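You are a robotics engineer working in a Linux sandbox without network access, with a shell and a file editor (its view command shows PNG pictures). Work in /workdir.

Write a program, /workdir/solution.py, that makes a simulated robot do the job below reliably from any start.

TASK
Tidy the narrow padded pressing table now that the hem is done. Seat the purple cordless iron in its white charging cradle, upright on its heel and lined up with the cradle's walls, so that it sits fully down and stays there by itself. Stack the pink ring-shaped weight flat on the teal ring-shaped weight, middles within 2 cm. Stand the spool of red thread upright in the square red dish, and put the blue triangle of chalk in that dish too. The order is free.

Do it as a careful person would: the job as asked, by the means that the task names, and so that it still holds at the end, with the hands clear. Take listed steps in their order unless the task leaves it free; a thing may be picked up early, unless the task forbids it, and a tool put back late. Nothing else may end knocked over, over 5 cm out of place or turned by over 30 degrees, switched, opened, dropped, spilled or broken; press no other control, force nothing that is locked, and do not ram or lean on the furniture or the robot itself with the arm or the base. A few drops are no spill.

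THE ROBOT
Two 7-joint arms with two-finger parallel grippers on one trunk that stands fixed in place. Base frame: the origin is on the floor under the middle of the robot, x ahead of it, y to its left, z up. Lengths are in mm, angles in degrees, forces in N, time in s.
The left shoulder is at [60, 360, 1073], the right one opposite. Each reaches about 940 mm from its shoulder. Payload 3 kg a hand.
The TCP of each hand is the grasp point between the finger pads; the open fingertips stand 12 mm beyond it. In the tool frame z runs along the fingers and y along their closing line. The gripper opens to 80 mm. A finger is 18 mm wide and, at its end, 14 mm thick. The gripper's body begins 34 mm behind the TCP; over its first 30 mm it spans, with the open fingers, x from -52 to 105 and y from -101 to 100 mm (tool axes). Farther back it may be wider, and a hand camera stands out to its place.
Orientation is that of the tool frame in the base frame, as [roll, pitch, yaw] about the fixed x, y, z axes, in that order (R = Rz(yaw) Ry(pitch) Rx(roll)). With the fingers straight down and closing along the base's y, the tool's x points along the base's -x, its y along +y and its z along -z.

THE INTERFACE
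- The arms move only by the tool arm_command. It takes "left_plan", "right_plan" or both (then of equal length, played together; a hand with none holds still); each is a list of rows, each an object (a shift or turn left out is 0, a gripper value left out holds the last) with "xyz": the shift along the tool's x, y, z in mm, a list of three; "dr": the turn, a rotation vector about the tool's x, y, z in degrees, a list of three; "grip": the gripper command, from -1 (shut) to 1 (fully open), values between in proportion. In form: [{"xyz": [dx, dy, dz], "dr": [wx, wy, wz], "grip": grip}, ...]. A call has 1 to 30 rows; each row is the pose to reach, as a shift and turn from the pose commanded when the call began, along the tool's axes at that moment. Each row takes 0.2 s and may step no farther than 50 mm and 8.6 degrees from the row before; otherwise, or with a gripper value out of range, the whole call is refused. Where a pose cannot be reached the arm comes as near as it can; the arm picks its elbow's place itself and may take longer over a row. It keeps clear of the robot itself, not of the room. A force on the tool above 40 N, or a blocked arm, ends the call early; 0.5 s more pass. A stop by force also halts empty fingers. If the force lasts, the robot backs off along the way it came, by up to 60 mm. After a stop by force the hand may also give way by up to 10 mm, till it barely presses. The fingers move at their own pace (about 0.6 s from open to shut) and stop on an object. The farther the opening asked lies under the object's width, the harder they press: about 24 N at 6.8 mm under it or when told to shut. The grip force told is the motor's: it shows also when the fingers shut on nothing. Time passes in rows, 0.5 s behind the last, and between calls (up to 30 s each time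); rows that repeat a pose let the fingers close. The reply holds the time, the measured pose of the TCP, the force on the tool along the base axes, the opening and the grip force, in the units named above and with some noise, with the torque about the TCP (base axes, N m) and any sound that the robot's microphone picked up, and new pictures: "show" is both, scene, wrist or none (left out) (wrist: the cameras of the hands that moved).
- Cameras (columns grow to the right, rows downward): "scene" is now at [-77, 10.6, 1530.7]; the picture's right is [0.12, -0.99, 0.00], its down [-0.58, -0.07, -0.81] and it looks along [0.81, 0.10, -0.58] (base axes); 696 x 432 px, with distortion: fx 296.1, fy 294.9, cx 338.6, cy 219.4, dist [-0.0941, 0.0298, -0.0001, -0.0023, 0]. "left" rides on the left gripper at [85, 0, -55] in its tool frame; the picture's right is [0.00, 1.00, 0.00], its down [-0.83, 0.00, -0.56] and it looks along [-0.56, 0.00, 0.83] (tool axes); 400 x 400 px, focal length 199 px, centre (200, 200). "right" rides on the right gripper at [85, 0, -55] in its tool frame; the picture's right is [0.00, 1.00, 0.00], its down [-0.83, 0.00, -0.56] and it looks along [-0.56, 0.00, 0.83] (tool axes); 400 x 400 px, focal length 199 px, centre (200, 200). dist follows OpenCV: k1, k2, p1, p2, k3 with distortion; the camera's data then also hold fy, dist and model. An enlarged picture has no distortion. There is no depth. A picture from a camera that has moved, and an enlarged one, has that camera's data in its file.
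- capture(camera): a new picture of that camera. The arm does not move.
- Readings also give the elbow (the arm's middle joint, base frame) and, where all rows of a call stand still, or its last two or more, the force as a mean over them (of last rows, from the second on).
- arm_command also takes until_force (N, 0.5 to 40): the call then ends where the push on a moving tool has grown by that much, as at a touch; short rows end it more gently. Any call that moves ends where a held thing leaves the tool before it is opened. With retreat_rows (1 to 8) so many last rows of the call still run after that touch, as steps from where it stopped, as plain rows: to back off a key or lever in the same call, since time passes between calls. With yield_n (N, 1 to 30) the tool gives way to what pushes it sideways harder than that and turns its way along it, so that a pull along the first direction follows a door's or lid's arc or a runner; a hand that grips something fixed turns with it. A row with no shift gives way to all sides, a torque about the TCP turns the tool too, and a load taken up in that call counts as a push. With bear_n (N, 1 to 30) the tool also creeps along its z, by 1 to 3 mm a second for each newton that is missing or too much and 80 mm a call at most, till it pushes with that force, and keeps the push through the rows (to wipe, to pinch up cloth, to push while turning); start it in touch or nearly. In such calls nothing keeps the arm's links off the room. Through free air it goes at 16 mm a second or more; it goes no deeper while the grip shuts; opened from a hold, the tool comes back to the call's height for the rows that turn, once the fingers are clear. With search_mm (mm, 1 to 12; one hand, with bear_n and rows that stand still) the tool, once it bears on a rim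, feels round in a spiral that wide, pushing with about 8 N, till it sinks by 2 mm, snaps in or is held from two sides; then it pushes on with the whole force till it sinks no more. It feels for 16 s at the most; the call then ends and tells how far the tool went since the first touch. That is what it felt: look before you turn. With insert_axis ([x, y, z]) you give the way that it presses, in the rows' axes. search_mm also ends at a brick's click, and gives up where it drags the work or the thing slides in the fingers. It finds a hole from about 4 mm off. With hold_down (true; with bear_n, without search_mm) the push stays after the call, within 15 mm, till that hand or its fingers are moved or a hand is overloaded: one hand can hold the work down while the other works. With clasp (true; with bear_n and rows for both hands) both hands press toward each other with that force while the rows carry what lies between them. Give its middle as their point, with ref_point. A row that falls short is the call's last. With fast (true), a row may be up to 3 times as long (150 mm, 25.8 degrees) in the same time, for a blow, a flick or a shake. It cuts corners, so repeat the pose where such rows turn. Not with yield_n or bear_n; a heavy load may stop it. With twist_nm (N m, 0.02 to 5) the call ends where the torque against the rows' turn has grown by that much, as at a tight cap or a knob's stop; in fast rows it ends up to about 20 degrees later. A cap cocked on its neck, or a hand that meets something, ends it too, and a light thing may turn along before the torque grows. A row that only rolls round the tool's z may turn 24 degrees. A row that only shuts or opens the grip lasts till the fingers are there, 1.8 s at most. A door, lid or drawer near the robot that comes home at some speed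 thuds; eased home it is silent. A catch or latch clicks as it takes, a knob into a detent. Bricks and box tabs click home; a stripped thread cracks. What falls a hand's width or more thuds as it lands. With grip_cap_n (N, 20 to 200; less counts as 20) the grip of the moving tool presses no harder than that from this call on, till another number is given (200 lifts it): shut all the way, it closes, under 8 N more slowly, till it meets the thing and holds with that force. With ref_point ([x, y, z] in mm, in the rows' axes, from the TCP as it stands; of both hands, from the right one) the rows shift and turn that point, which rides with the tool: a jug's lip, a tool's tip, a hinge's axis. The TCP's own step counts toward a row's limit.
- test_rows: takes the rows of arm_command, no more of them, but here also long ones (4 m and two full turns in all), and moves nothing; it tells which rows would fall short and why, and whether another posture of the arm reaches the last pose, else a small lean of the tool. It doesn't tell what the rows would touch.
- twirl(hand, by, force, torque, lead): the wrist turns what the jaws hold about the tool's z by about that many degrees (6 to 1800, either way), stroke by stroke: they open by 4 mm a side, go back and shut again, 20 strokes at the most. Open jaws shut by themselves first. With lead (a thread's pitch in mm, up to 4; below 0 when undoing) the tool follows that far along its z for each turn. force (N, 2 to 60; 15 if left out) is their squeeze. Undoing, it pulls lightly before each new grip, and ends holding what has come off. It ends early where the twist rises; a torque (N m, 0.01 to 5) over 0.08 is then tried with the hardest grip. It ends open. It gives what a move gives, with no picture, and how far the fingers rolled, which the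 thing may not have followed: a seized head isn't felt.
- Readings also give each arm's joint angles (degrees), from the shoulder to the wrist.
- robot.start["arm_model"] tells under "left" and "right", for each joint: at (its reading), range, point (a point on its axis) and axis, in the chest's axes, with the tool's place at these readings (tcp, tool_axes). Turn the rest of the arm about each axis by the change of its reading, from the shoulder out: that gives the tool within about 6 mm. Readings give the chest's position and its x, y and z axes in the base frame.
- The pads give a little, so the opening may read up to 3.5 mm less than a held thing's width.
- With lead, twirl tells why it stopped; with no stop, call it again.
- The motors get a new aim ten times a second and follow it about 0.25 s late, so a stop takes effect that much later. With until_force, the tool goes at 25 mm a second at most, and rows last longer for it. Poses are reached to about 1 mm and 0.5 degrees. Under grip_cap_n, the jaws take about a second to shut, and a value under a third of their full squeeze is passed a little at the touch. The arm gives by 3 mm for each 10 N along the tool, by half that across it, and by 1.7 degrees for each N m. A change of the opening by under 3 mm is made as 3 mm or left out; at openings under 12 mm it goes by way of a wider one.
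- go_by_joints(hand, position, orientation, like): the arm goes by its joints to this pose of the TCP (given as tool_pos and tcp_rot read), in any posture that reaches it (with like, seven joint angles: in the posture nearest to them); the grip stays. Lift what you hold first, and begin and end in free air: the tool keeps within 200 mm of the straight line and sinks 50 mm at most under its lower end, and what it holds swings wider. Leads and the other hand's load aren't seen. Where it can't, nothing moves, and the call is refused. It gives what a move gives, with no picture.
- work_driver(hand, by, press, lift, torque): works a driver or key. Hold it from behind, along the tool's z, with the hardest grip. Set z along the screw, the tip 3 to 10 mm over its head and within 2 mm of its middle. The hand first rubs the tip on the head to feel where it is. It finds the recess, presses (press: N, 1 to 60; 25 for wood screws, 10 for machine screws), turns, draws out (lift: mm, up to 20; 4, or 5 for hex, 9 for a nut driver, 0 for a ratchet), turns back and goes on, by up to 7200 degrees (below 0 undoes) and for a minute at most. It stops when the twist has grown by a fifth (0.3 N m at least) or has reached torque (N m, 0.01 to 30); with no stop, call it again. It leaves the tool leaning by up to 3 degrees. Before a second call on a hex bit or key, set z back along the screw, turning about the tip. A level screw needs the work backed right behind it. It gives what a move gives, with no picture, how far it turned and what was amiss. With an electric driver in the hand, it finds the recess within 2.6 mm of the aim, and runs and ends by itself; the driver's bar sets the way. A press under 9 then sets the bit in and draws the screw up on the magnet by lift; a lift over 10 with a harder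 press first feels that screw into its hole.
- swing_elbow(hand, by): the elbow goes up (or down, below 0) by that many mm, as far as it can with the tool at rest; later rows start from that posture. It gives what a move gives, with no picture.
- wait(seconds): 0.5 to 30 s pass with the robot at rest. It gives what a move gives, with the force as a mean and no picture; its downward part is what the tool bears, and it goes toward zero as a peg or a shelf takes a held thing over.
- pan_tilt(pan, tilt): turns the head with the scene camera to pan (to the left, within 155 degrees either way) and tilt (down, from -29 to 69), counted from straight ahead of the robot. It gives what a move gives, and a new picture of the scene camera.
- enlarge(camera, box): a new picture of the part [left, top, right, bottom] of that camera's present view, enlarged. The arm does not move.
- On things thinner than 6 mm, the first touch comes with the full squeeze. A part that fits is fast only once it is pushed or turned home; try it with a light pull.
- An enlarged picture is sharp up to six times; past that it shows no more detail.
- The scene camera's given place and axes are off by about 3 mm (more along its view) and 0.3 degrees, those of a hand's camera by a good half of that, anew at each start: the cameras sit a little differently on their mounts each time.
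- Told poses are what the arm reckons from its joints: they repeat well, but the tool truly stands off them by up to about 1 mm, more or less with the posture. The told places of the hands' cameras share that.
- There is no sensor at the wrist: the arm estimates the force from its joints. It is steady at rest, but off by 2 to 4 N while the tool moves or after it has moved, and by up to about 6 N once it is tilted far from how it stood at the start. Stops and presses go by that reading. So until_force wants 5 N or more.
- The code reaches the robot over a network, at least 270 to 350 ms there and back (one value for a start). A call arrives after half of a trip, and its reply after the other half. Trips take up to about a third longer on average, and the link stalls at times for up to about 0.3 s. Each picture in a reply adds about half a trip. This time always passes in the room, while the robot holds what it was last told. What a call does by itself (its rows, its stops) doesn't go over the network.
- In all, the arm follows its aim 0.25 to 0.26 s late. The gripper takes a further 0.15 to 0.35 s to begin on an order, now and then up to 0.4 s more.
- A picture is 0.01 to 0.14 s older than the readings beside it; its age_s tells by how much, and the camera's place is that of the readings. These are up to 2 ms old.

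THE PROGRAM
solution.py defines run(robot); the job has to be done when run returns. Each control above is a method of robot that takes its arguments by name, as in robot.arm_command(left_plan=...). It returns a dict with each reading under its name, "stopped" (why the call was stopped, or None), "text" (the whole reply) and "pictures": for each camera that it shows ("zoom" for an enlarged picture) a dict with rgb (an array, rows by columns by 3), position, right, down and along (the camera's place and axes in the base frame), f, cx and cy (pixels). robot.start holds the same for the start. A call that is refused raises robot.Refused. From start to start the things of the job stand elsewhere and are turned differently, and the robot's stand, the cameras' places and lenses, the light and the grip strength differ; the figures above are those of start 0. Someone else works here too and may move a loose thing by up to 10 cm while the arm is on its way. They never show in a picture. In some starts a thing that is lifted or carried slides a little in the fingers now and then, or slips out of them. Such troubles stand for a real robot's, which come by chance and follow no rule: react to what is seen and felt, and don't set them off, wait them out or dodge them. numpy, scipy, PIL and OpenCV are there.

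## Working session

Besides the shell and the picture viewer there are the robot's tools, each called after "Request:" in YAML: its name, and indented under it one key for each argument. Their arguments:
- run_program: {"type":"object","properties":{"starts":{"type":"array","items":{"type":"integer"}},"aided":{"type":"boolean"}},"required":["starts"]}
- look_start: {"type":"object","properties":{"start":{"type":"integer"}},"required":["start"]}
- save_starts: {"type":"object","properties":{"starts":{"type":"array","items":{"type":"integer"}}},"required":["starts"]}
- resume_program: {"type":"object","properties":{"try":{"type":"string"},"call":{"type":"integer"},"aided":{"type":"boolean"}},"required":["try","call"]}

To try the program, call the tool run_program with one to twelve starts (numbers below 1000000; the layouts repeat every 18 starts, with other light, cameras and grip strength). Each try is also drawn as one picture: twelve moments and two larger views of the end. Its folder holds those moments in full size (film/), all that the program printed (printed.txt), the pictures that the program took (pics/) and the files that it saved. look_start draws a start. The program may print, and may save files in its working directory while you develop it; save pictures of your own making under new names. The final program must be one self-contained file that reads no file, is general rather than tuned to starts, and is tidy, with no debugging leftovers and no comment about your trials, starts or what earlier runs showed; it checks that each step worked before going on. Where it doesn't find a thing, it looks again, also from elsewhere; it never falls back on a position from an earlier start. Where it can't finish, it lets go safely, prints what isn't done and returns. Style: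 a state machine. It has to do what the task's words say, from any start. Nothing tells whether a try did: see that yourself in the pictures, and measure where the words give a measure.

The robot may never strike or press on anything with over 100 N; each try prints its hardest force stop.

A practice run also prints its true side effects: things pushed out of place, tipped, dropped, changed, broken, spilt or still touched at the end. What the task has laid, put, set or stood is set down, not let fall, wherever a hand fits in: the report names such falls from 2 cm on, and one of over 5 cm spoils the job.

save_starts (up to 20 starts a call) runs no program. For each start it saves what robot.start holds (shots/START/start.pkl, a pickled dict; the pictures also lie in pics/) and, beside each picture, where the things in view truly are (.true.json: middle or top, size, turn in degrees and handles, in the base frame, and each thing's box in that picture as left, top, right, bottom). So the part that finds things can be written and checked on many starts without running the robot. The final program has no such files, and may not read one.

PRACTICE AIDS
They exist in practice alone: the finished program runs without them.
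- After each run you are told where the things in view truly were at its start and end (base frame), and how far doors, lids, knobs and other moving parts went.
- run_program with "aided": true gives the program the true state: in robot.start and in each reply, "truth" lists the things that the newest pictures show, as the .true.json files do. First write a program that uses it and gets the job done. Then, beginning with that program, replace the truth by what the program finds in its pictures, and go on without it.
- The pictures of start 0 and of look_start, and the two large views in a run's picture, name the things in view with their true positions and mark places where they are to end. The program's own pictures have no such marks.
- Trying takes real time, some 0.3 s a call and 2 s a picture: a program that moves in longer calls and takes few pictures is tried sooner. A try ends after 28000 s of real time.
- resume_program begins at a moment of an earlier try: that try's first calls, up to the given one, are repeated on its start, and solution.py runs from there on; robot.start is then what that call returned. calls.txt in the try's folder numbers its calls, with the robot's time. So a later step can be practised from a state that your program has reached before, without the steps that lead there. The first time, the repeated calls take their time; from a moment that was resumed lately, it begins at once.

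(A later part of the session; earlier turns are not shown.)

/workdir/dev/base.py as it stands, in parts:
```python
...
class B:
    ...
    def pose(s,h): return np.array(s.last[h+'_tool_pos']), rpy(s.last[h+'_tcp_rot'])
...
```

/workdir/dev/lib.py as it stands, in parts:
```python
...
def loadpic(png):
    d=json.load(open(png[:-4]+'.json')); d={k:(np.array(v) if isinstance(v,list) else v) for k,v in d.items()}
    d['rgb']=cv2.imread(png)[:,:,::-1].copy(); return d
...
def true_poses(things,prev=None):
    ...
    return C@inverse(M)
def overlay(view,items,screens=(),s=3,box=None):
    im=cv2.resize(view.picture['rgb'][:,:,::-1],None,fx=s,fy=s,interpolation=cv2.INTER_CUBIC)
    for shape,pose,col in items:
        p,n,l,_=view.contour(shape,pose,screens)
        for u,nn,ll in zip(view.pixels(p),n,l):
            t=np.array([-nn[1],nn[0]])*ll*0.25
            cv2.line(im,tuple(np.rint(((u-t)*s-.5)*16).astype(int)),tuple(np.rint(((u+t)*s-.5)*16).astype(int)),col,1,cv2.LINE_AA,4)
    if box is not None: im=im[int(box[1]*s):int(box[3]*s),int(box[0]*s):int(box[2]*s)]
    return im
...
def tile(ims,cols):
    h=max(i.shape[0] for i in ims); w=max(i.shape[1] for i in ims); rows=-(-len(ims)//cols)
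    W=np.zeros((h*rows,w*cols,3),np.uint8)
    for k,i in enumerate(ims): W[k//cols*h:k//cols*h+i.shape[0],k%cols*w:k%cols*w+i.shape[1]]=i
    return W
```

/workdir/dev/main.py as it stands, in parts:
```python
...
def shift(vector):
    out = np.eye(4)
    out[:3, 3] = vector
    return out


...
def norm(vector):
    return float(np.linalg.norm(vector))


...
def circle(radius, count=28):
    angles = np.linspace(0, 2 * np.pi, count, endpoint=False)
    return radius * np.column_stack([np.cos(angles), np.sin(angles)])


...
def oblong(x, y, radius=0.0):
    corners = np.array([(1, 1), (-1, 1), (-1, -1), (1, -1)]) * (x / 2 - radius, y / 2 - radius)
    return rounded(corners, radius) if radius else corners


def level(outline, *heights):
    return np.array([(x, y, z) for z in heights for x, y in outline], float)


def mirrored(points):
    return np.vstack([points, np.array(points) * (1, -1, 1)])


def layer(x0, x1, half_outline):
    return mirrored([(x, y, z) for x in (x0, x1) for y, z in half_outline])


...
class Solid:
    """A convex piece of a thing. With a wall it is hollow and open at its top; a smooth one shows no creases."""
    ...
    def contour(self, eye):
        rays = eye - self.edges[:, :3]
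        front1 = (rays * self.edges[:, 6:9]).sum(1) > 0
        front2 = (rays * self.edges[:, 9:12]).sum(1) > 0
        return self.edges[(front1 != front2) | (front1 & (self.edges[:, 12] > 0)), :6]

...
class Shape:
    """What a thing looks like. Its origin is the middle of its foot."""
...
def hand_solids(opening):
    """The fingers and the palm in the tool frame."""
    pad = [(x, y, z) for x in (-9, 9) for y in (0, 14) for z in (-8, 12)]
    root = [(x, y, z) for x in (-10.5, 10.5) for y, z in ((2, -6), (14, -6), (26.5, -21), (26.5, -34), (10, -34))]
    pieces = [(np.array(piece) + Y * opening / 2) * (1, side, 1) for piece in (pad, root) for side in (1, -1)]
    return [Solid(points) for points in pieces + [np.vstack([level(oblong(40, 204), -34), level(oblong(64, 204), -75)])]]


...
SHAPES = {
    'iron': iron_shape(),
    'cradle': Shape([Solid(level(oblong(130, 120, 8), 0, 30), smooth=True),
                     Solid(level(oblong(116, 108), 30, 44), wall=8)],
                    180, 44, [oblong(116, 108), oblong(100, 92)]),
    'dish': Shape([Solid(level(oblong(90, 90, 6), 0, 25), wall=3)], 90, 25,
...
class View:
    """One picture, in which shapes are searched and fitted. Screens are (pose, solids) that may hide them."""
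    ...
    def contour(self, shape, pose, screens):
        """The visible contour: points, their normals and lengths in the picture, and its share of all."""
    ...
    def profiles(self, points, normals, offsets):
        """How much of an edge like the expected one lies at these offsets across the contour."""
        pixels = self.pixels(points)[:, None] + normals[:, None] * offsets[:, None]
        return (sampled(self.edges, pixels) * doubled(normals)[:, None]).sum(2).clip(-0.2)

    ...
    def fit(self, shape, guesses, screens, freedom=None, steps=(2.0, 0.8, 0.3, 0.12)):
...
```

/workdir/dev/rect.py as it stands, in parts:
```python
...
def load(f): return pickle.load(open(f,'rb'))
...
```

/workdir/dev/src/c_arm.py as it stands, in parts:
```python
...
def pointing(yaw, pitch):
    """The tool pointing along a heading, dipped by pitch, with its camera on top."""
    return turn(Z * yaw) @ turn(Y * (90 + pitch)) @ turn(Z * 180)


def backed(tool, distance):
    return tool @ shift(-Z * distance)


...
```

View /workdir/runs/011_start16/film.png

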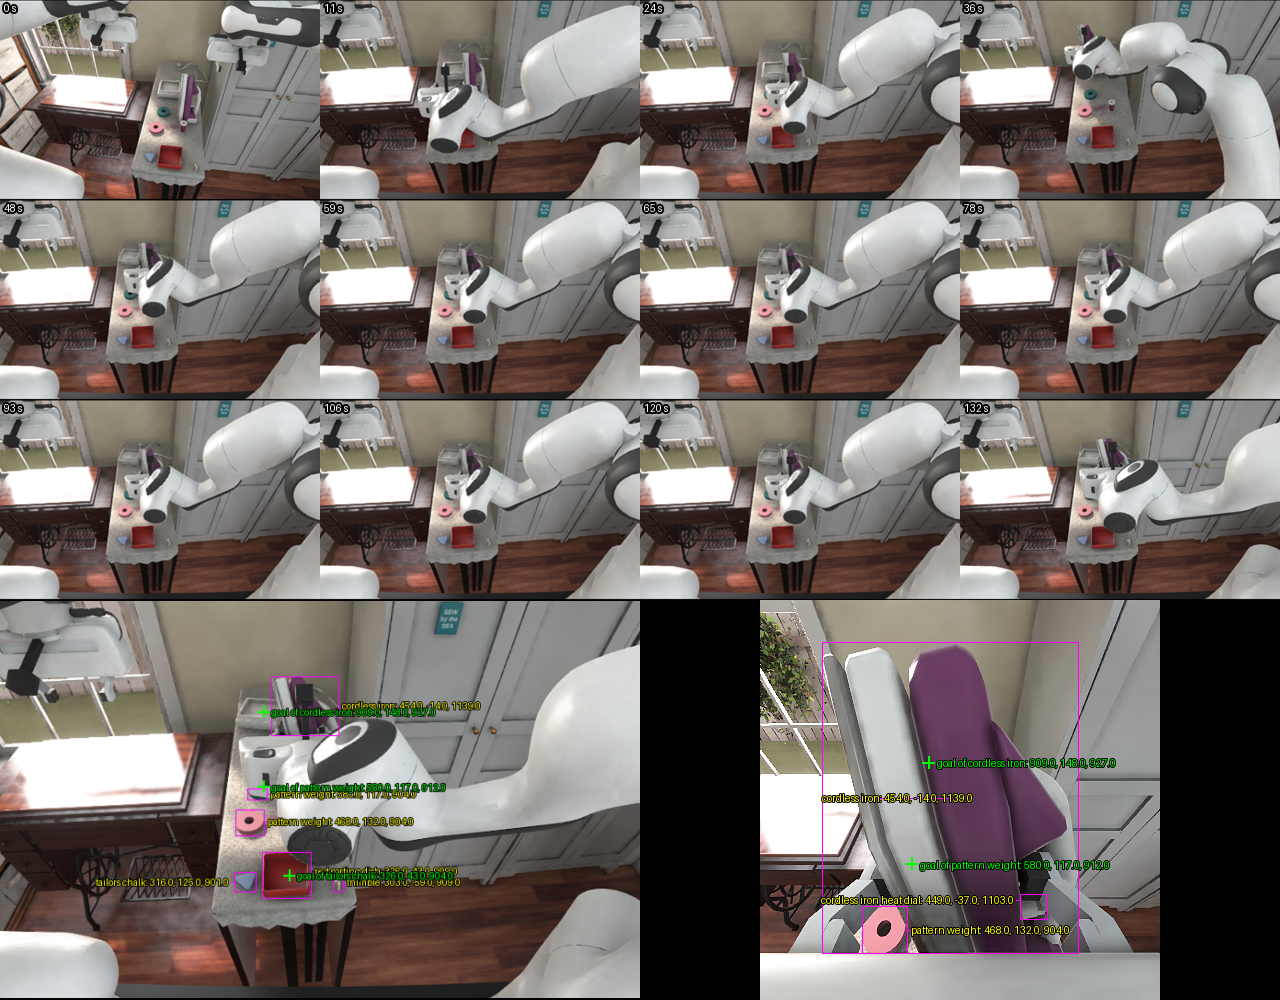

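```bash
cd /workdir; cat >> dev/lib.py <<'E'
import hashlib
def dataset(pattern):
    out=[]
    for d in sorted(glob.glob('/workdir/runs/'+pattern)):
        if not os.path.exists(d+'/log.json'): continue
        cache=d+'/md5.json'
        if not os.path.exists(cache): json.dump({hashlib.md5(cv2.imread(f)[:,:,::-1].copy().tobytes()).hexdigest():f for f in glob.glob(d+'/pics/*.png')},open(cache,'w'))
        M=json.load(open(cache))
        for e in json.load(open(d+'/log.json')):
            if e['md5'] not in M: continue
            e['png']=M[e['md5']]; e['run']=os.path.basename(d); e['T']={k:np.array(v) for k,v in e['T'].items()}
            for k in ('tool','held'):
                if e.get(k) is not None: e[k]=np.array(e[k])
            if 'known' in e: e['known']={k:np.array(v) for k,v in e['known'].items()}
            out.append(e)
    return out
def view_of(e):
    pic=loadpic(e['png']); hand='tool' in e and np.linalg.norm(pic['position']-e['tool'][:3,3])<110
    return View(pic,[(e['tool'],hand_solids(e['width']))] if hand else [])
def others(e,n): return [(P,SHAPES[k].solids) for k,P in e['T'].items() if k!=n]
E
cat > /tmp/t5.py <<'E'
exec(open('/workdir/dev/lib.py').read())
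D=dataset('01[01]_*'); print(len(D))
ims=[]
for e in D:
    if e['run']=='011_start12' and e['call'] in (8,11,14,16,18,20,29) :
        v=view_of(e); print(e['call'],e['state'],e['cam'])
        items=[(SHAPES['iron'],e['T']['iron'],(0,255,0)),(SHAPES['cradle'],e['T']['cradle'],(0,255,255))]
        if e['call']!=18: ims.append(overlay(v,items,s=1.6))
cv2.imwrite('/tmp/o2.png',tile(ims,3))
E
python3 /tmp/t5.py; grep -c . runs/011_start14/calls.txt; grep -n -i "force\|stop" runs/011_start14/calls.txt | head
```

```text
654
8 sight_cradle zoom
99Traceback (most recent call last):
  File "/tmp/t5.py", line 8, in <module>
    if e['call']!=18: ims.append(overlay(v,items,s=1.6))
                                 ~~~~~~~^^^^^^^^^^^^^^^
  File "<string>", line 30, in overlay
  File "<string>", line 88, in contour
  File "<string>", line 71, in unhidden
TypeError: can only concatenate list (not "tuple") to list
```

View /tmp/o2.png

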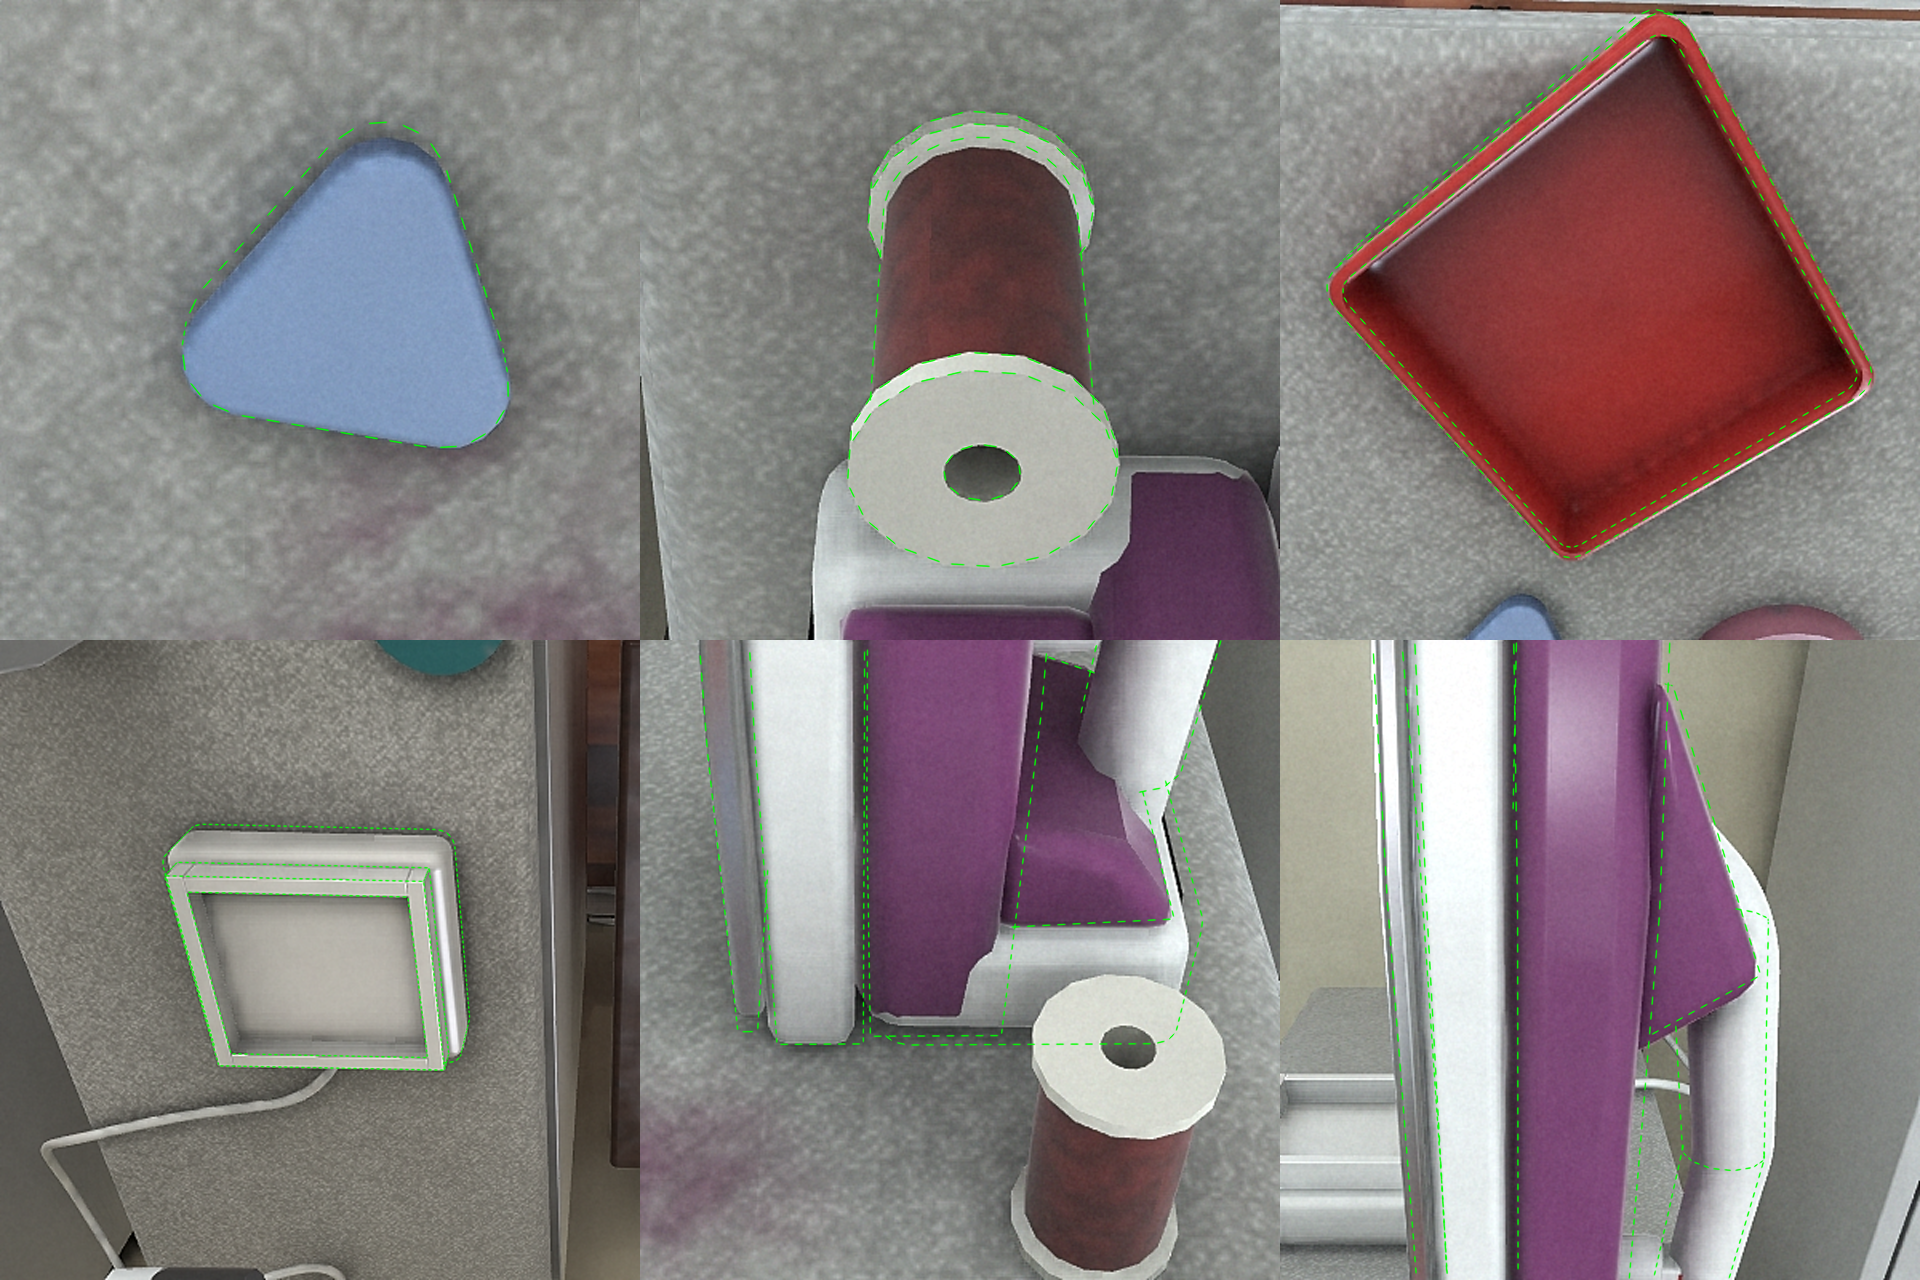

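```bash
cd /workdir; sed -i 's/def overlay(view,items,screens=(),/def overlay(view,items,screens=[],/' dev/lib.py; python3 /tmp/t5.py; ls runs/011_start12/pics/*.png | wc -l; python3 -c "
import json;print(len(json.load(open('/workdir/runs/011_start12/log.json'))))"
```

```text
654
8 sight_cradle zoom
11 approach right
14 reach right
16 reach right
18 reach right
20 grip right
29 inspect right
44
44
```

View /tmp/o2.png

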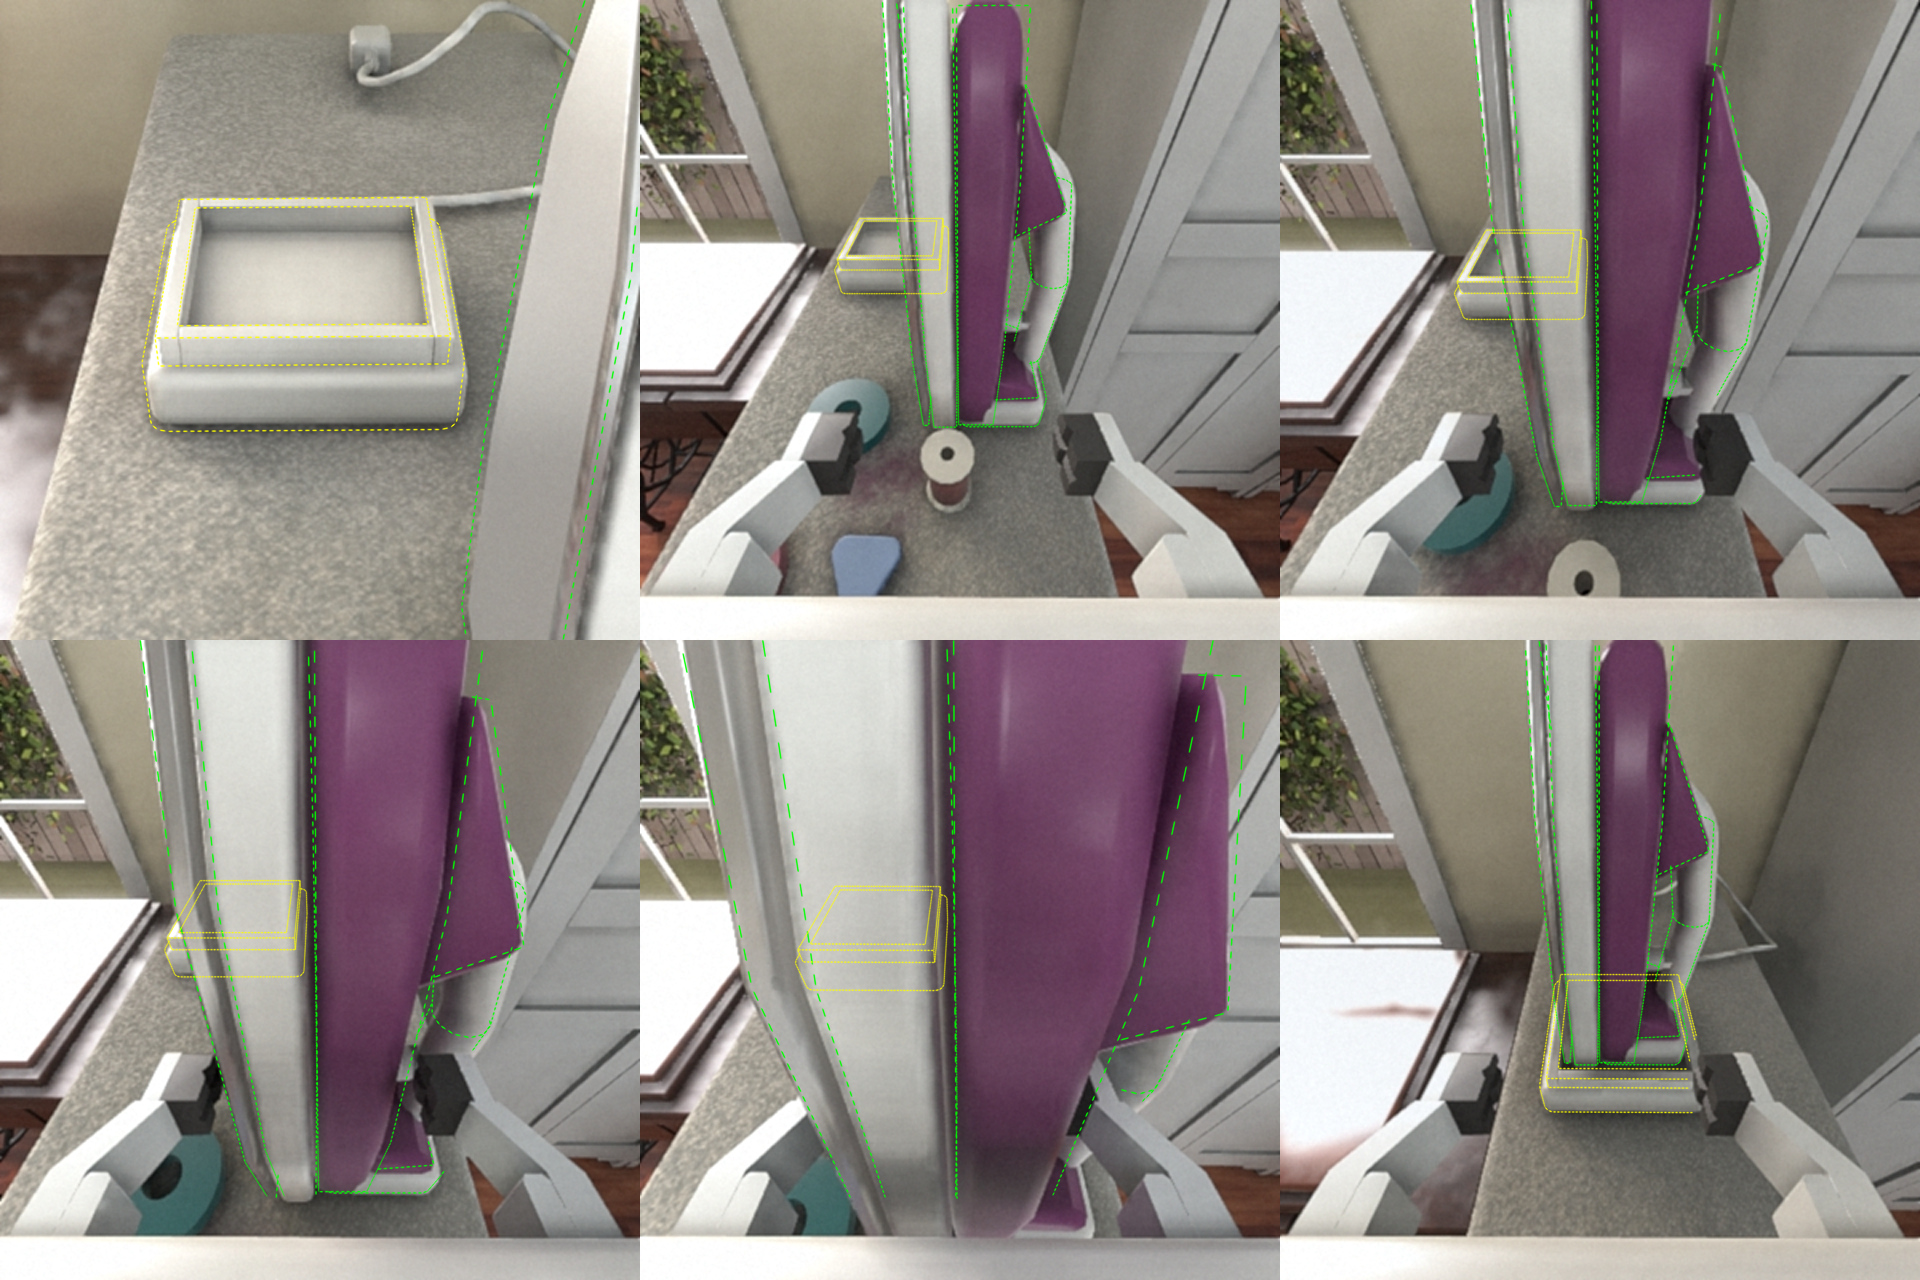

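```bash
cd /workdir; cat > /tmp/t6.py <<'E'
exec(open('/workdir/dev/lib.py').read())
exec(open(f'/workdir/dev/src/c_arm.py').read())
sys.path.insert(0,'dev'); from kin import Kin
np.set_printoptions(suppress=True,linewidth=200)
for s in (0,2,4,7,11,15):
    T={}
    for f in sorted(glob.glob(f'shots/{s}/pics/*.true.json')): T.update(true_poses(json.load(open(f))['things']))
    K=Kin(pickle.load(open(f'shots/{s}/start.pkl','rb')),'right')
    if s==0: print(K.rng.T)
    for pitch in (0,-10):
        G=shift((-22,-10,145))@pointing(90,pitch); q=np.array([45,0,0,140,-130,56,-30.])
        for nm,P in (('swing',shift(Z*120)@backed(T['iron']@G,150)),('pre',backed(T['iron']@G,110)),('at',T['iron']@G),('seat',shift(Z*30)@T['cradle']@G)):
            q,e=K.ik(P[:3,3],P[:3,:3],q); _,_,pts=K.fk(q,True)
            print(s,pitch,nm,np.round(q),'err %.1f'%e,'j5',np.round(pts[4]-[0,0,897]),'j6',np.round(pts[5]-[0,0,897]),'j7',np.round(pts[6]-[0,0,897]))
E
python3 /tmp/t6.py
```

```text
[[-164.  -99. -164.    6. -164.  -33. -209.]
 [ 164.   99.  164.  174.  164.  179.  119.]]
0 0 swing [  45.  -13.    1.  141. -120.   58.  -43.] err 0.0 j5 [309. -97. 329.] j6 [309. -97. 329.] j7 [417. -39. 265.]
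0 0 pre [  44.    5.    0.  139. -129.   65.  -28.] err 0.0 j5 [350. -79. 223.] j6 [350. -79. 223.] j7 [457. -40. 145.]
0 0 at [  38.   17.   -4.  121. -135.   57.  -27.] err 0.0 j5 [460. -80. 223.] j6 [460. -80. 223.] j7 [567. -42. 145.]
0 0 seat [  28.   55.    3.   56. -123.   38.  -54.] err 0.0 j5 [661. -13. 227.] j6 [661. -13. 227.] j7 [769.  56. 175.]
0 -10 swing [  46.   -7.    3.  144. -128.   72.  -33.] err 0.0 j5 [302. -85. 276.] j6 [302. -85. 276.] j7 [421. -40. 222.]
0 -10 pre [  45.   12.    1.  139. -133.   80.  -21.] err 0.0 j5 [340. -70. 171.] j6 [340. -70. 171.] j7 [461. -40. 109.]
0 -10 at [  39.   20.   -3.  123. -140.   70.  -22.] err 0.0 j5 [449. -73. 189.] j6 [449. -73. 189.] j7 [569. -42. 128.]
0 -10 seat [  30.   56.    2.   58. -134.   47.  -43.] err 0.0 j5 [653.  -2. 202.] j6 [653.  -2. 202.] j7 [771.  56. 158.]
2 0 swing [  48.  -38.    5.  163. -108.   62.  -49.] err 0.0 j5 [ 196. -171.  322.] j6 [ 196. -171.  322.] j7 [ 309. -113.  265.]
2 0 pre [  46.  -14.    4.  162. -120.   71.  -27.] err 0.0 j5 [ 239. -147.  223.] j6 [ 239. -147.  223.] j7 [ 349. -117.  145.]
2 0 at [  39.   -2.   -3.  148. -134.   65.  -24.] err 0.0 j5 [ 349. -153.  225.] j6 [ 349. -153.  225.] j7 [ 458. -126.  145.]
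2 0 seat [  32.   27.   -3.  101. -132.   49.  -34.] err 0.0 j5 [556. -82. 248.] j6 [556. -82. 248.] j7 [667. -42. 175.]
2 -10 swing [  48.  -30.    9.  165. -116.   75.  -37.] err 0.0 j5 [ 191. -156.  273.] j6 [ 191. -156.  273.] j7 [ 313. -114.  222.]
2 -10 pre [  46.   -4.    7.  162. -123.   88.  -18.] err 0.0 j5 [ 230. -134.  172.] j6 [ 230. -134.  172.] j7 [ 352. -117.  109.]
2 -10 at [  38.    2.   -0.  149. -137.   79.  -19.] err 0.0 j5 [ 338. -145.  191.] j6 [ 338. -145.  191.] j7 [ 460. -127.  128.]
2 -10 seat [  32.   29.   -1.  103. -139.   61.  -29.] err 0.0 j5 [547. -73. 215.] j6 [547. -73. 215.] j7 [669. -42. 158.]
4 0 swing [  55.  -27.   11.  155. -101.   69.  -49.] err 0.0 j5 [171. -97. 323.] j6 [171. -97. 323.] j7 [280. -35. 265.]
4 0 pre [  52.   -7.    9.  154. -112.   75.  -30.] err 0.0 j5 [211. -76. 221.] j6 [211. -76. 221.] j7 [320. -36. 145.]
4 0 at [  45.    2.    2.  142. -125.   68.  -28.] err 0.0 j5 [321. -78. 222.] j6 [321. -78. 222.] j7 [430. -40. 145.]
4 0 seat [  38.   31.    0.   96. -126.   52.  -41.] err 0.0 j5 [524.   3. 242.] j6 [524.   3. 242.] j7 [633.  57. 175.]
4 -10 swing [  54.  -19.   14.  157. -109.   81.  -38.] err 0.0 j5 [165. -85. 271.] j6 [165. -85. 271.] j7 [284. -35. 221.]
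4 -10 pre [  52.    3.   12.  154. -116.   90.  -22.] err 0.0 j5 [202. -65. 170.] j6 [202. -65. 170.] j7 [323. -36. 108.]
4 -10 at [  45.    7.    4.  143. -129.   81.  -23.] err 0.0 j5 [311. -71. 188.] j6 [311. -71. 188.] j7 [431. -40. 128.]
4 -10 seat [  38.   33.    2.   98. -134.   64.  -35.] err 0.0 j5 [515.  11. 210.] j6 [515.  11. 210.] j7 [634.  57. 158.]
7 0 swing [  52.  -34.    8.  160. -109.   60.  -47.] err 0.0 j5 [ 182. -140.  324.] j6 [ 182. -140.  324.] j7 [285. -70. 265.]
7 0 pre [  50.  -12.    7.  159. -121.   70.  -27.] err 0.0 j5 [ 220. -113.  223.] j6 [ 220. -113.  223.] j7 [325. -68. 145.]
7 0 at [  43.    0.    0.  145. -134.   64.  -24.] err 0.0 j5 [ 330. -104.  225.] j6 [ 330. -104.  225.] j7 [435. -62. 145.]
7 0 seat [  37.   29.   -0.   97. -132.   49.  -37.] err 0.0 j5 [525.  -7. 245.] j6 [525.  -7. 245.] j7 [629.  51. 175.]
7 -10 swing [  52.  -26.   12.  163. -117.   74.  -35.] err 0.0 j5 [ 174. -127.  274.] j6 [ 174. -127.  274.] j7 [289. -69. 222.]
7 -10 pre [  50.   -2.   10.  159. -124.   87.  -19.] err 0.0 j5 [ 210. -102.  172.] j6 [ 210. -102.  172.] j7 [328. -67. 109.]
7 -10 at [  43.    5.    3.  146. -137.   78.  -20.] err 0.0 j5 [319. -98. 190.] j6 [319. -98. 190.] j7 [437. -62. 128.]
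7 -10 seat [  37.   32.    2.   99. -139.   61.  -31.] err 0.0 j5 [515.   0. 213.] j6 [515.   0. 213.] j7 [631.  51. 158.]
11 0 swing [  54.  -26.   10.  153. -110.   61.  -46.] err 0.0 j5 [186. -94. 326.] j6 [186. -94. 326.] j7 [284. -19. 265.]
11 0 pre [  52.   -5.    9.  152. -121.   71.  -28.] err 0.0 j5 [223. -68. 223.] j6 [223. -68. 223.] j7 [324. -14. 145.]
11 0 at [  46.    6.    3.  137. -132.   64.  -26.] err 0.0 j5 [332. -53. 224.] j6 [332. -53. 224.] j7 [433.  -1. 145.]
11 0 seat [  40.   36.    3.   87. -129.   48.  -42.] err 0.0 j5 [521.  54. 240.] j6 [521.  54. 240.] j7 [620. 125. 175.]
11 -10 swing [  54.  -18.   13.  156. -118.   75.  -35.] err 0.0 j5 [177. -83. 274.] j6 [177. -83. 274.] j7 [288. -18. 222.]
11 -10 pre [  52.    4.   11.  152. -125.   87.  -21.] err 0.0 j5 [212. -59. 171.] j6 [212. -59. 171.] j7 [327. -14. 108.]
11 -10 at [  46.   10.    4.  139. -136.   77.  -22.] err 0.0 j5 [320. -48. 189.] j6 [320. -48. 189.] j7 [435.  -0. 128.]
11 -10 seat [  40.   38.    4.   89. -138.   59.  -35.] err 0.0 j5 [511.  61. 210.] j6 [511.  61. 210.] j7 [622. 126. 158.]
15 0 swing [  44.  -17.    0.  145. -122.   56.  -42.] err 0.0 j5 [ 305. -124.  330.] j6 [ 305. -124.  330.] j7 [412. -66. 265.]
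15 0 pre [  43.    2.   -1.  143. -131.   65.  -26.] err 0.0 j5 [ 345. -104.  224.] j6 [ 345. -104.  224.] j7 [452. -67. 145.]
15 0 at [  37.   14.   -5.  125. -138.   57.  -25.] err 0.0 j5 [ 455. -104.  225.] j6 [ 455. -104.  225.] j7 [562. -69. 145.]
15 0 seat [  28.   50.    1.   64. -126.   38.  -49.] err 0.0 j5 [656. -32. 233.] j6 [656. -32. 233.] j7 [764.  32. 175.]
15 -10 swing [  45.  -11.    2.  148. -130.   71.  -32.] err 0.0 j5 [ 297. -111.  277.] j6 [ 297. -111.  277.] j7 [416. -67. 222.]
15 -10 pre [  43.    9.    1.  143. -135.   80.  -19.] err 0.0 j5 [335. -94. 172.] j6 [335. -94. 172.] j7 [456. -67. 109.]
15 -10 at [  38.   17.   -4.  127. -143.   70.  -20.] err 0.0 j5 [444. -98. 190.] j6 [444. -98. 190.] j7 [564. -69. 128.]
15 -10 seat [  30.   52.    0.   65. -137.   48.  -39.] err 0.0 j5 [648. -21. 207.] j6 [648. -21. 207.] j7 [766.  32. 158.]
```

```bash
cd /workdir; cat > dev/calib_iron.py <<'E'
exec(open('/workdir/dev/lib.py').read())
np.set_printoptions(suppress=True,linewidth=220,precision=1)
P0=dict(
 sole=[-49,-45, 40,11, 44,88, 29.5,189, 250],
 skirt=[-42,-24, 2.5, 38,3, 42,89, 28,187, 246],
 slab=[-22.5,5, 4, 35,5, 38.5,91, 26,185, 243],
 pillar=[3,19,157, 31,19,171, 28,17,178, 3,12,222],
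 rear=[3,32,33, 38,30,33, 3,26,62, 30,20,52],
 heel=[-20,44,35,1,32,4],
 handle=[31,50, 38,120, 35,165, 22,195, 11.5])
def blayer(x0,x1,b,o):
    o=np.array(o,float); ins=o-np.array([[b,-b]]+[[b,0]]*(len(o)-2)+[[0,b*1.5]])
    return np.vstack([layer(x0+b,x1-b,o),layer(x0,x1,ins)])
def build(P):
    s=P['sole']; k=P['skirt']; b=P['slab']; h=P['heel']; d=P['handle']
    so=lambda v:[(v[0],v[1]),(v[2],v[3]),(v[4],v[5]),(1,v[6])]
    S=[layer(s[0],s[1],so(s[2:])),blayer(k[0],k[1],k[2],so(k[3:])),blayer(b[0],b[1],b[2],so(b[3:])),
       mirrored(np.reshape(P['pillar'],(-1,3))),mirrored(np.reshape(P['rear'],(-1,3)))]
    c=((h[0]+h[1])/2,0); w=h[1]-h[0]
    S.append(np.vstack([level(oblong(w,2*h[2],6)+c,h[3]+h[5],h[4]-h[5]),level(oblong(w-2*h[5],2*h[2]-2*h[5],4)+c,h[3],h[4])]))
    ax=np.reshape(d[:8],(4,2)); 
    for i in range(3):
        pts=[level(circle(d[8],12)+(x,0),z) for x,z in ax[i:i+2]]
        S.append(np.vstack(pts))
    sh=SHAPES['iron']
    return Shape([Solid(p,smooth=True) for p in S],360,colour='purple',skin=sh.skin,core=sh.core)
if __name__=='__main__':
    D=[e for e in dataset(sys.argv[1]) if e.get('thing')=='iron' and e['cam']==e['side'] and e['state'] in('approach','reach','grip','inspect') and e['raw']['iron']['tilt']==0 and 'iron' in e['inview'] and e['call']<40]
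    by={}
    for e in D: by.setdefault(e['run'],[]).append(e)
    D=[e for i,(r,l) in enumerate(by.items()) for j,e in enumerate(l[:6]) if (i+j)%2==0]
    print(len(D))
    P=json.load(open('dev/iron.json')) if os.path.exists('dev/iron.json') else P0
    V=[view_of(e) for e in D]; sharp=[v.edges for v in V]; poses=[e['T']['iron'] for e in D]; SC=[[(e['T'][k],SHAPES[k].solids) for k in ('spool','cradle')] for e in D]
    def score(sh,blur):
        t=0
        for v,p,sc in zip(V,poses,SC):
            pts,n,l,_=v.contour(sh,p,sc if p[2,3]>920 else [])
            t+=((v.profiles(pts,n,np.zeros(1))[:,0]-0.15)@l)/600
        return t/len(V)
    for rnd,(blur,step) in enumerate([(2.5,1.5),(1.5,1.0),(1.0,0.6),(0.6,0.4)][int(sys.argv[2]):]):
        sh=build(P)
        for v,s in zip(V,sharp): v.edges=s
        fits=[v.fit(sh,[e['T']['iron']],sc,np.eye(6)[[0,1,2]],steps=(0.6,0.25)) for v,e,sc in zip(V,D,SC)]
        E=np.array([m.pose[:3,3]-e['T']['iron'][:3,3] for m,e in zip(fits,D)]); print('mean',E.mean(0),'sd',E.std(0),'edges %.2f'%np.mean([m.edges for m in fits]),flush=True)
        off={r:np.median([x for x,e in zip(E,D) if e['run']==r],0) for r in by}; mean=np.mean(list(off.values()),0)
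        poses=[shift(off[e['run']]-mean)@e['T']['iron'] for e in D]
        for v,s in zip(V,sharp): v.edges=cv2.GaussianBlur(s,(0,0),blur)*(1+blur/2)
        best=score(sh,blur)
        for k in P:
            for i in range(len(P[k])):
                for sg in (1,-1):
                    ok=False
                    for _ in range(4):
                        Q={a:list(b) for a,b in P.items()}; Q[k][i]=round(Q[k][i]+sg*step,2)
                        if abs(Q[k][i]-P0[k][i])>8 or (k in('skirt','slab') and i==2 and Q[k][i]<0.5) or (k=='heel' and i==5 and Q[k][i]<0.5): break
                        s=score(build(Q),blur)
                        if s>best+2e-4: best=s; P=Q; ok=True
                        else: break
                    if ok: break
        print(rnd,'%.3f'%best,P,flush=True); json.dump(P,open('dev/iron.json','w'))
E
rm -f dev/iron.json; time timeout 570 python3 dev/calib_iron.py '01[01]_*' 0
```

```text
41
mean [ 0.4  0.3 -0.6] sd [2.  1.4 1.6] edges 0.52
0 2.054 {'sole': [-44.5, -43.5, 40, 14.0, 38.0, 88, 29.5, 190.5, 250], 'skirt': [-42, -24, 1.0, 38, 3, 40.5, 89, 28, 188.5, 246], 'slab': [-22.5, 3.5, 2.5, 35, 5, 37.0, 89.5, 27.5, 185, 243], 'pillar': [7.5, 19, 157, 29.5, 19, 169.5, 26.5, 17, 178, 3, 9.0, 222], 'rear': [3, 33.5, 31.5, 38, 31.5, 33, 3, 26, 62, 30, 20, 52], 'heel': [-23.0, 41.0, 35, 1, 32, 4], 'handle': [31, 50, 35.0, 117.0, 29.0, 160.5, 16.0, 189.0, 5.5]}
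mean [-0.6  0.4  0.3] sd [1.8 1.2 1.8] edges 0.57Traceback (most recent call last):
  File "/workdir/dev/calib_iron.py", line 57, in <module>
    s=score(build(Q),blur)
            ~~~~~^^^
  File "/workdir/dev/calib_iron.py", line 26, in build
    return Shape([Solid(p,smooth=True) for p in S],360,colour='purple',skin=sh.skin,core=sh.core)
                  ~~~~~^^^^^^^^^^^^^^^
  File "<string>", line 104, in __init__
  File "scipy/spatial/_qhull.pyx", line 2492, in scipy.spatial._qhull.ConvexHull.__init__
  File "scipy/spatial/_qhull.pyx", line 356, in scipy.spatial._qhull._Qhull.__init__
scipy.spatial._qhull.QhullError: QH6013 qhull input error: input is less than 3-dimensional since all points have the same x coordinate -43.5

While executing:  | qhull i Qt
Options selected for Qhull 2020.2.r 2020/08/31:
  run-id 1102359711  incidence  Qtriangulate  _pre-merge  _zero-centrum
  _max-width 2.4e+02  Error-roundoff 2.8e-13  _one-merge 2e-12
  _near-inside 9.8e-12  Visible-distance 5.6e-13  U-max-coplanar 5.6e-13
  Width-outside 1.1e-12  _wide-facet 3.4e-12  _maxoutside 2.2e-12


real	0m37.903s
user	0m39.721s
sys	0m0.457s
```

```bash
cd /workdir; python3 - <<'E'
s=open('dev/calib_iron.py').read()
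s=s.replace("sole=[-49,-45, 40,11, 44,88, 29.5,189, 250]","sole=[-49,-43, 40,11, 44,88, 29.5,189, 250]").replace("skirt=[-42,-24, 2.5,","skirt=[-44,-24, 2.5,")
s=s.replace("handle=[31,50, 38,120, 35,165, 22,195, 11.5]","handle=[31,50, 38,120, 36,165, 24,192, 11.5]")
s=s.replace("def blayer(","LIM=dict(sole=[0.5,1,1,2,1,2,1.5,3,2],skirt=[0,1.5,1.5,2,2,2,2,2,3,3],slab=[1.5,1.5,3,3,3,3,4,4,5,4],pillar=[2,3,3,3,3,3,4,4,5,2,7,5],rear=[0,4,3,3,4,3,0,6,6,5,6,6],heel=[2,2,2,1,2,2],handle=[3,3,3,8,4,8,5,8,0.6])\ndef blayer(")
s=s.replace("if abs(Q[k][i]-P0[k][i])>8 or","if abs(Q[k][i]-P0[k][i])>LIM[k][i]+1e-6 or")
s=s.replace("        S.append(np.vstack(pts))","        S.append(np.vstack(pts+[[(ax[j][0]*.3+ax[m][0]*.7,0,ax[j][1]*.3+ax[m][1]*.7)] for j,m in ((i-1,i),(i+2,i+1)) if 0<=j<4]))")
s=s.replace("[(2.5,1.5),(1.5,1.0),(1.0,0.6),(0.6,0.4)]","[(2.0,1.0),(1.5,1.0),(1.0,0.5),(0.6,0.5),(0.5,0.25)]")
open('dev/calib_iron.py','w').write(s)
E
rm -f dev/iron.json; time timeout 570 python3 dev/calib_iron.py '01[01]_*' 0
cat > /tmp/t5.py <<'E'
__name__='x'; exec(open('/workdir/dev/calib_iron.py').read())
sh=build(json.load(open('dev/iron.json'))); D=dataset('011_start1[23]'); ims=[]
for e in D:
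    if (e['run'],e['call']) in [('011_start12',c) for c in (11,14,16,20)]+[('011_start13',c) for c in (11,20)]:
        v=view_of(e); m=v.fit(sh,[e['T']['iron']],[]); print(err('iron',m.pose,e['T']['iron']),m.edges)
        ims.append(overlay(v,[(sh,m.pose,(0,255,0))],s=1.6))
cv2.imwrite('/tmp/o2.png',tile(ims,3))
E
python3 /tmp/t5.py
```

```text
41
mean [-0.1  0.4 -0.6] sd [2.  1.2 1.5] edges 0.52
0 1.633 {'sole': [-49, -44.0, 39.0, 11, 43.0, 86.0, 28.5, 186.0, 250], 'skirt': [-44, -25.0, 2.5, 37.0, 3, 41.0, 89, 29.0, 186.0, 245.0], 'slab': [-22.5, 5, 3.0, 35, 5, 35.5, 89.0, 26, 189.0, 242.0], 'pillar': [5.0, 19, 155.0, 30.0, 19, 170.0, 27.0, 16.0, 178, 3, 9.0, 222], 'rear': [3, 34.0, 33, 38, 32.0, 33, 3, 26, 62, 30, 20, 52], 'heel': [-22.0, 42.0, 35, 1, 30.0, 4], 'handle': [31, 50, 37.0, 120, 32.0, 161.0, 20.0, 188.0, 11.5]}
mean [ 0.7  0.1 -0.7] sd [1.6 1.4 1.6] edges 0.55
1 1.498 {'sole': [-49, -44.0, 39.0, 11, 43.0, 86.0, 28.5, 186.0, 248.0], 'skirt': [-44, -25.0, 1.5, 37.0, 2.0, 40.0, 89, 29.0, 186.0, 245.0], 'slab': [-21.5, 4.0, 3.0, 35, 5, 37.5, 89.0, 26, 190.0, 240.0], 'pillar': [4.0, 19, 155.0, 29.0, 19, 170.0, 27.0, 17.0, 178, 2.0, 9.0, 222], 'rear': [3, 33.0, 33, 38, 32.0, 33, 3, 26, 62, 30, 20, 52], 'heel': [-22.0, 42.0, 35, 1, 30.0, 4], 'handle': [31, 50, 37.0, 120, 32.0, 157.0, 19.0, 187.0, 11.5]}
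mean [ 0.3 -0.2 -1. ] sd [1.6 1.5 1.4] edges 0.56
2 1.424 {'sole': [-48.5, -44.0, 39.0, 11, 43.0, 86.0, 28.0, 186.0, 248.0], 'skirt': [-44, -25.0, 2.0, 37.0, 1.0, 41.5, 89, 29.0, 186.0, 245.0], 'slab': [-21.0, 3.5, 2.5, 35, 5, 38.5, 89.0, 26, 189.5, 240.0], 'pillar': [5.0, 18.5, 154.5, 29.0, 19, 169.5, 27.0, 16.5, 178, 2.5, 9.0, 222.5], 'rear': [3, 33.0, 33, 37.5, 32.0, 33, 3, 26, 62, 30, 20, 52], 'heel': [-21.5, 42.5, 35, 0.5, 30.0, 4], 'handle': [31.5, 50, 36.5, 118.0, 32.0, 157.0, 19.0, 187.0, 11.0]}
mean [-0.   0.1 -0.5] sd [1.7 1.4 1.3] edges 0.58
3 1.264 {'sole': [-48.5, -44.0, 39.0, 11, 43.0, 86.0, 28.0, 186.0, 248.0], 'skirt': [-44, -25.0, 2.0, 37.0, 1.0, 42.0, 89, 29.0, 186.5, 245.5], 'slab': [-21.0, 3.5, 3.0, 35, 5, 39.0, 89.0, 25.5, 189.5, 239.5], 'pillar': [5.0, 18.0, 154.5, 29.0, 18.5, 169.0, 27.0, 16.0, 178, 2.5, 9.5, 222.5], 'rear': [3, 32.5, 33, 37.5, 32.0, 33, 3, 26, 62, 30, 20, 52], 'heel': [-22.0, 42.5, 35, 1.0, 30.0, 4], 'handle': [31.5, 50, 37.0, 116.5, 32.0, 157.0, 19.5, 187.0, 11.0]}
mean [ 0.  -0.1 -0.4] sd [1.7 1.5 1.3] edges 0.59
4 1.262 {'sole': [-48.5, -44.0, 39.0, 11, 43.0, 86.0, 28.0, 186.0, 248.0], 'skirt': [-44, -25.25, 2.0, 37.25, 1.0, 42.0, 89, 29.0, 186.5, 245.5], 'slab': [-21.0, 3.5, 3.0, 35, 5, 39.25, 89.0, 25.75, 189.25, 239.25], 'pillar': [5.0, 18.0, 154.25, 29.25, 18.5, 169.0, 27.0, 16.0, 178, 2.75, 9.5, 222.5], 'rear': [3, 32.5, 33, 37.5, 32.0, 33, 3, 26, 62, 30, 20, 52], 'heel': [-22.0, 42.75, 35, 1.0, 30.0, 4], 'handle': [31.5, 50, 37.0, 116.0, 32.0, 157.0, 19.5, 187.0, 11.0]}
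[ 0.8 -0.2  0.   1. ] 0.6301226296830454
[-0.6 -2.2  0.   0.8] 0.5895363940373892
[ 1.8  2.9  0.  -1.1] 0.5519366248192542
[ 1.6 -0.1  0.  -1.9] 0.5191606876968198
[2.4 3.4 0.  0.4] 0.6248360434273162
[ 3.   1.7  0.  -3.6] 0.4840140158615074
real	2m41.548s
user	2m47.166s
sys	0m0.494s
```

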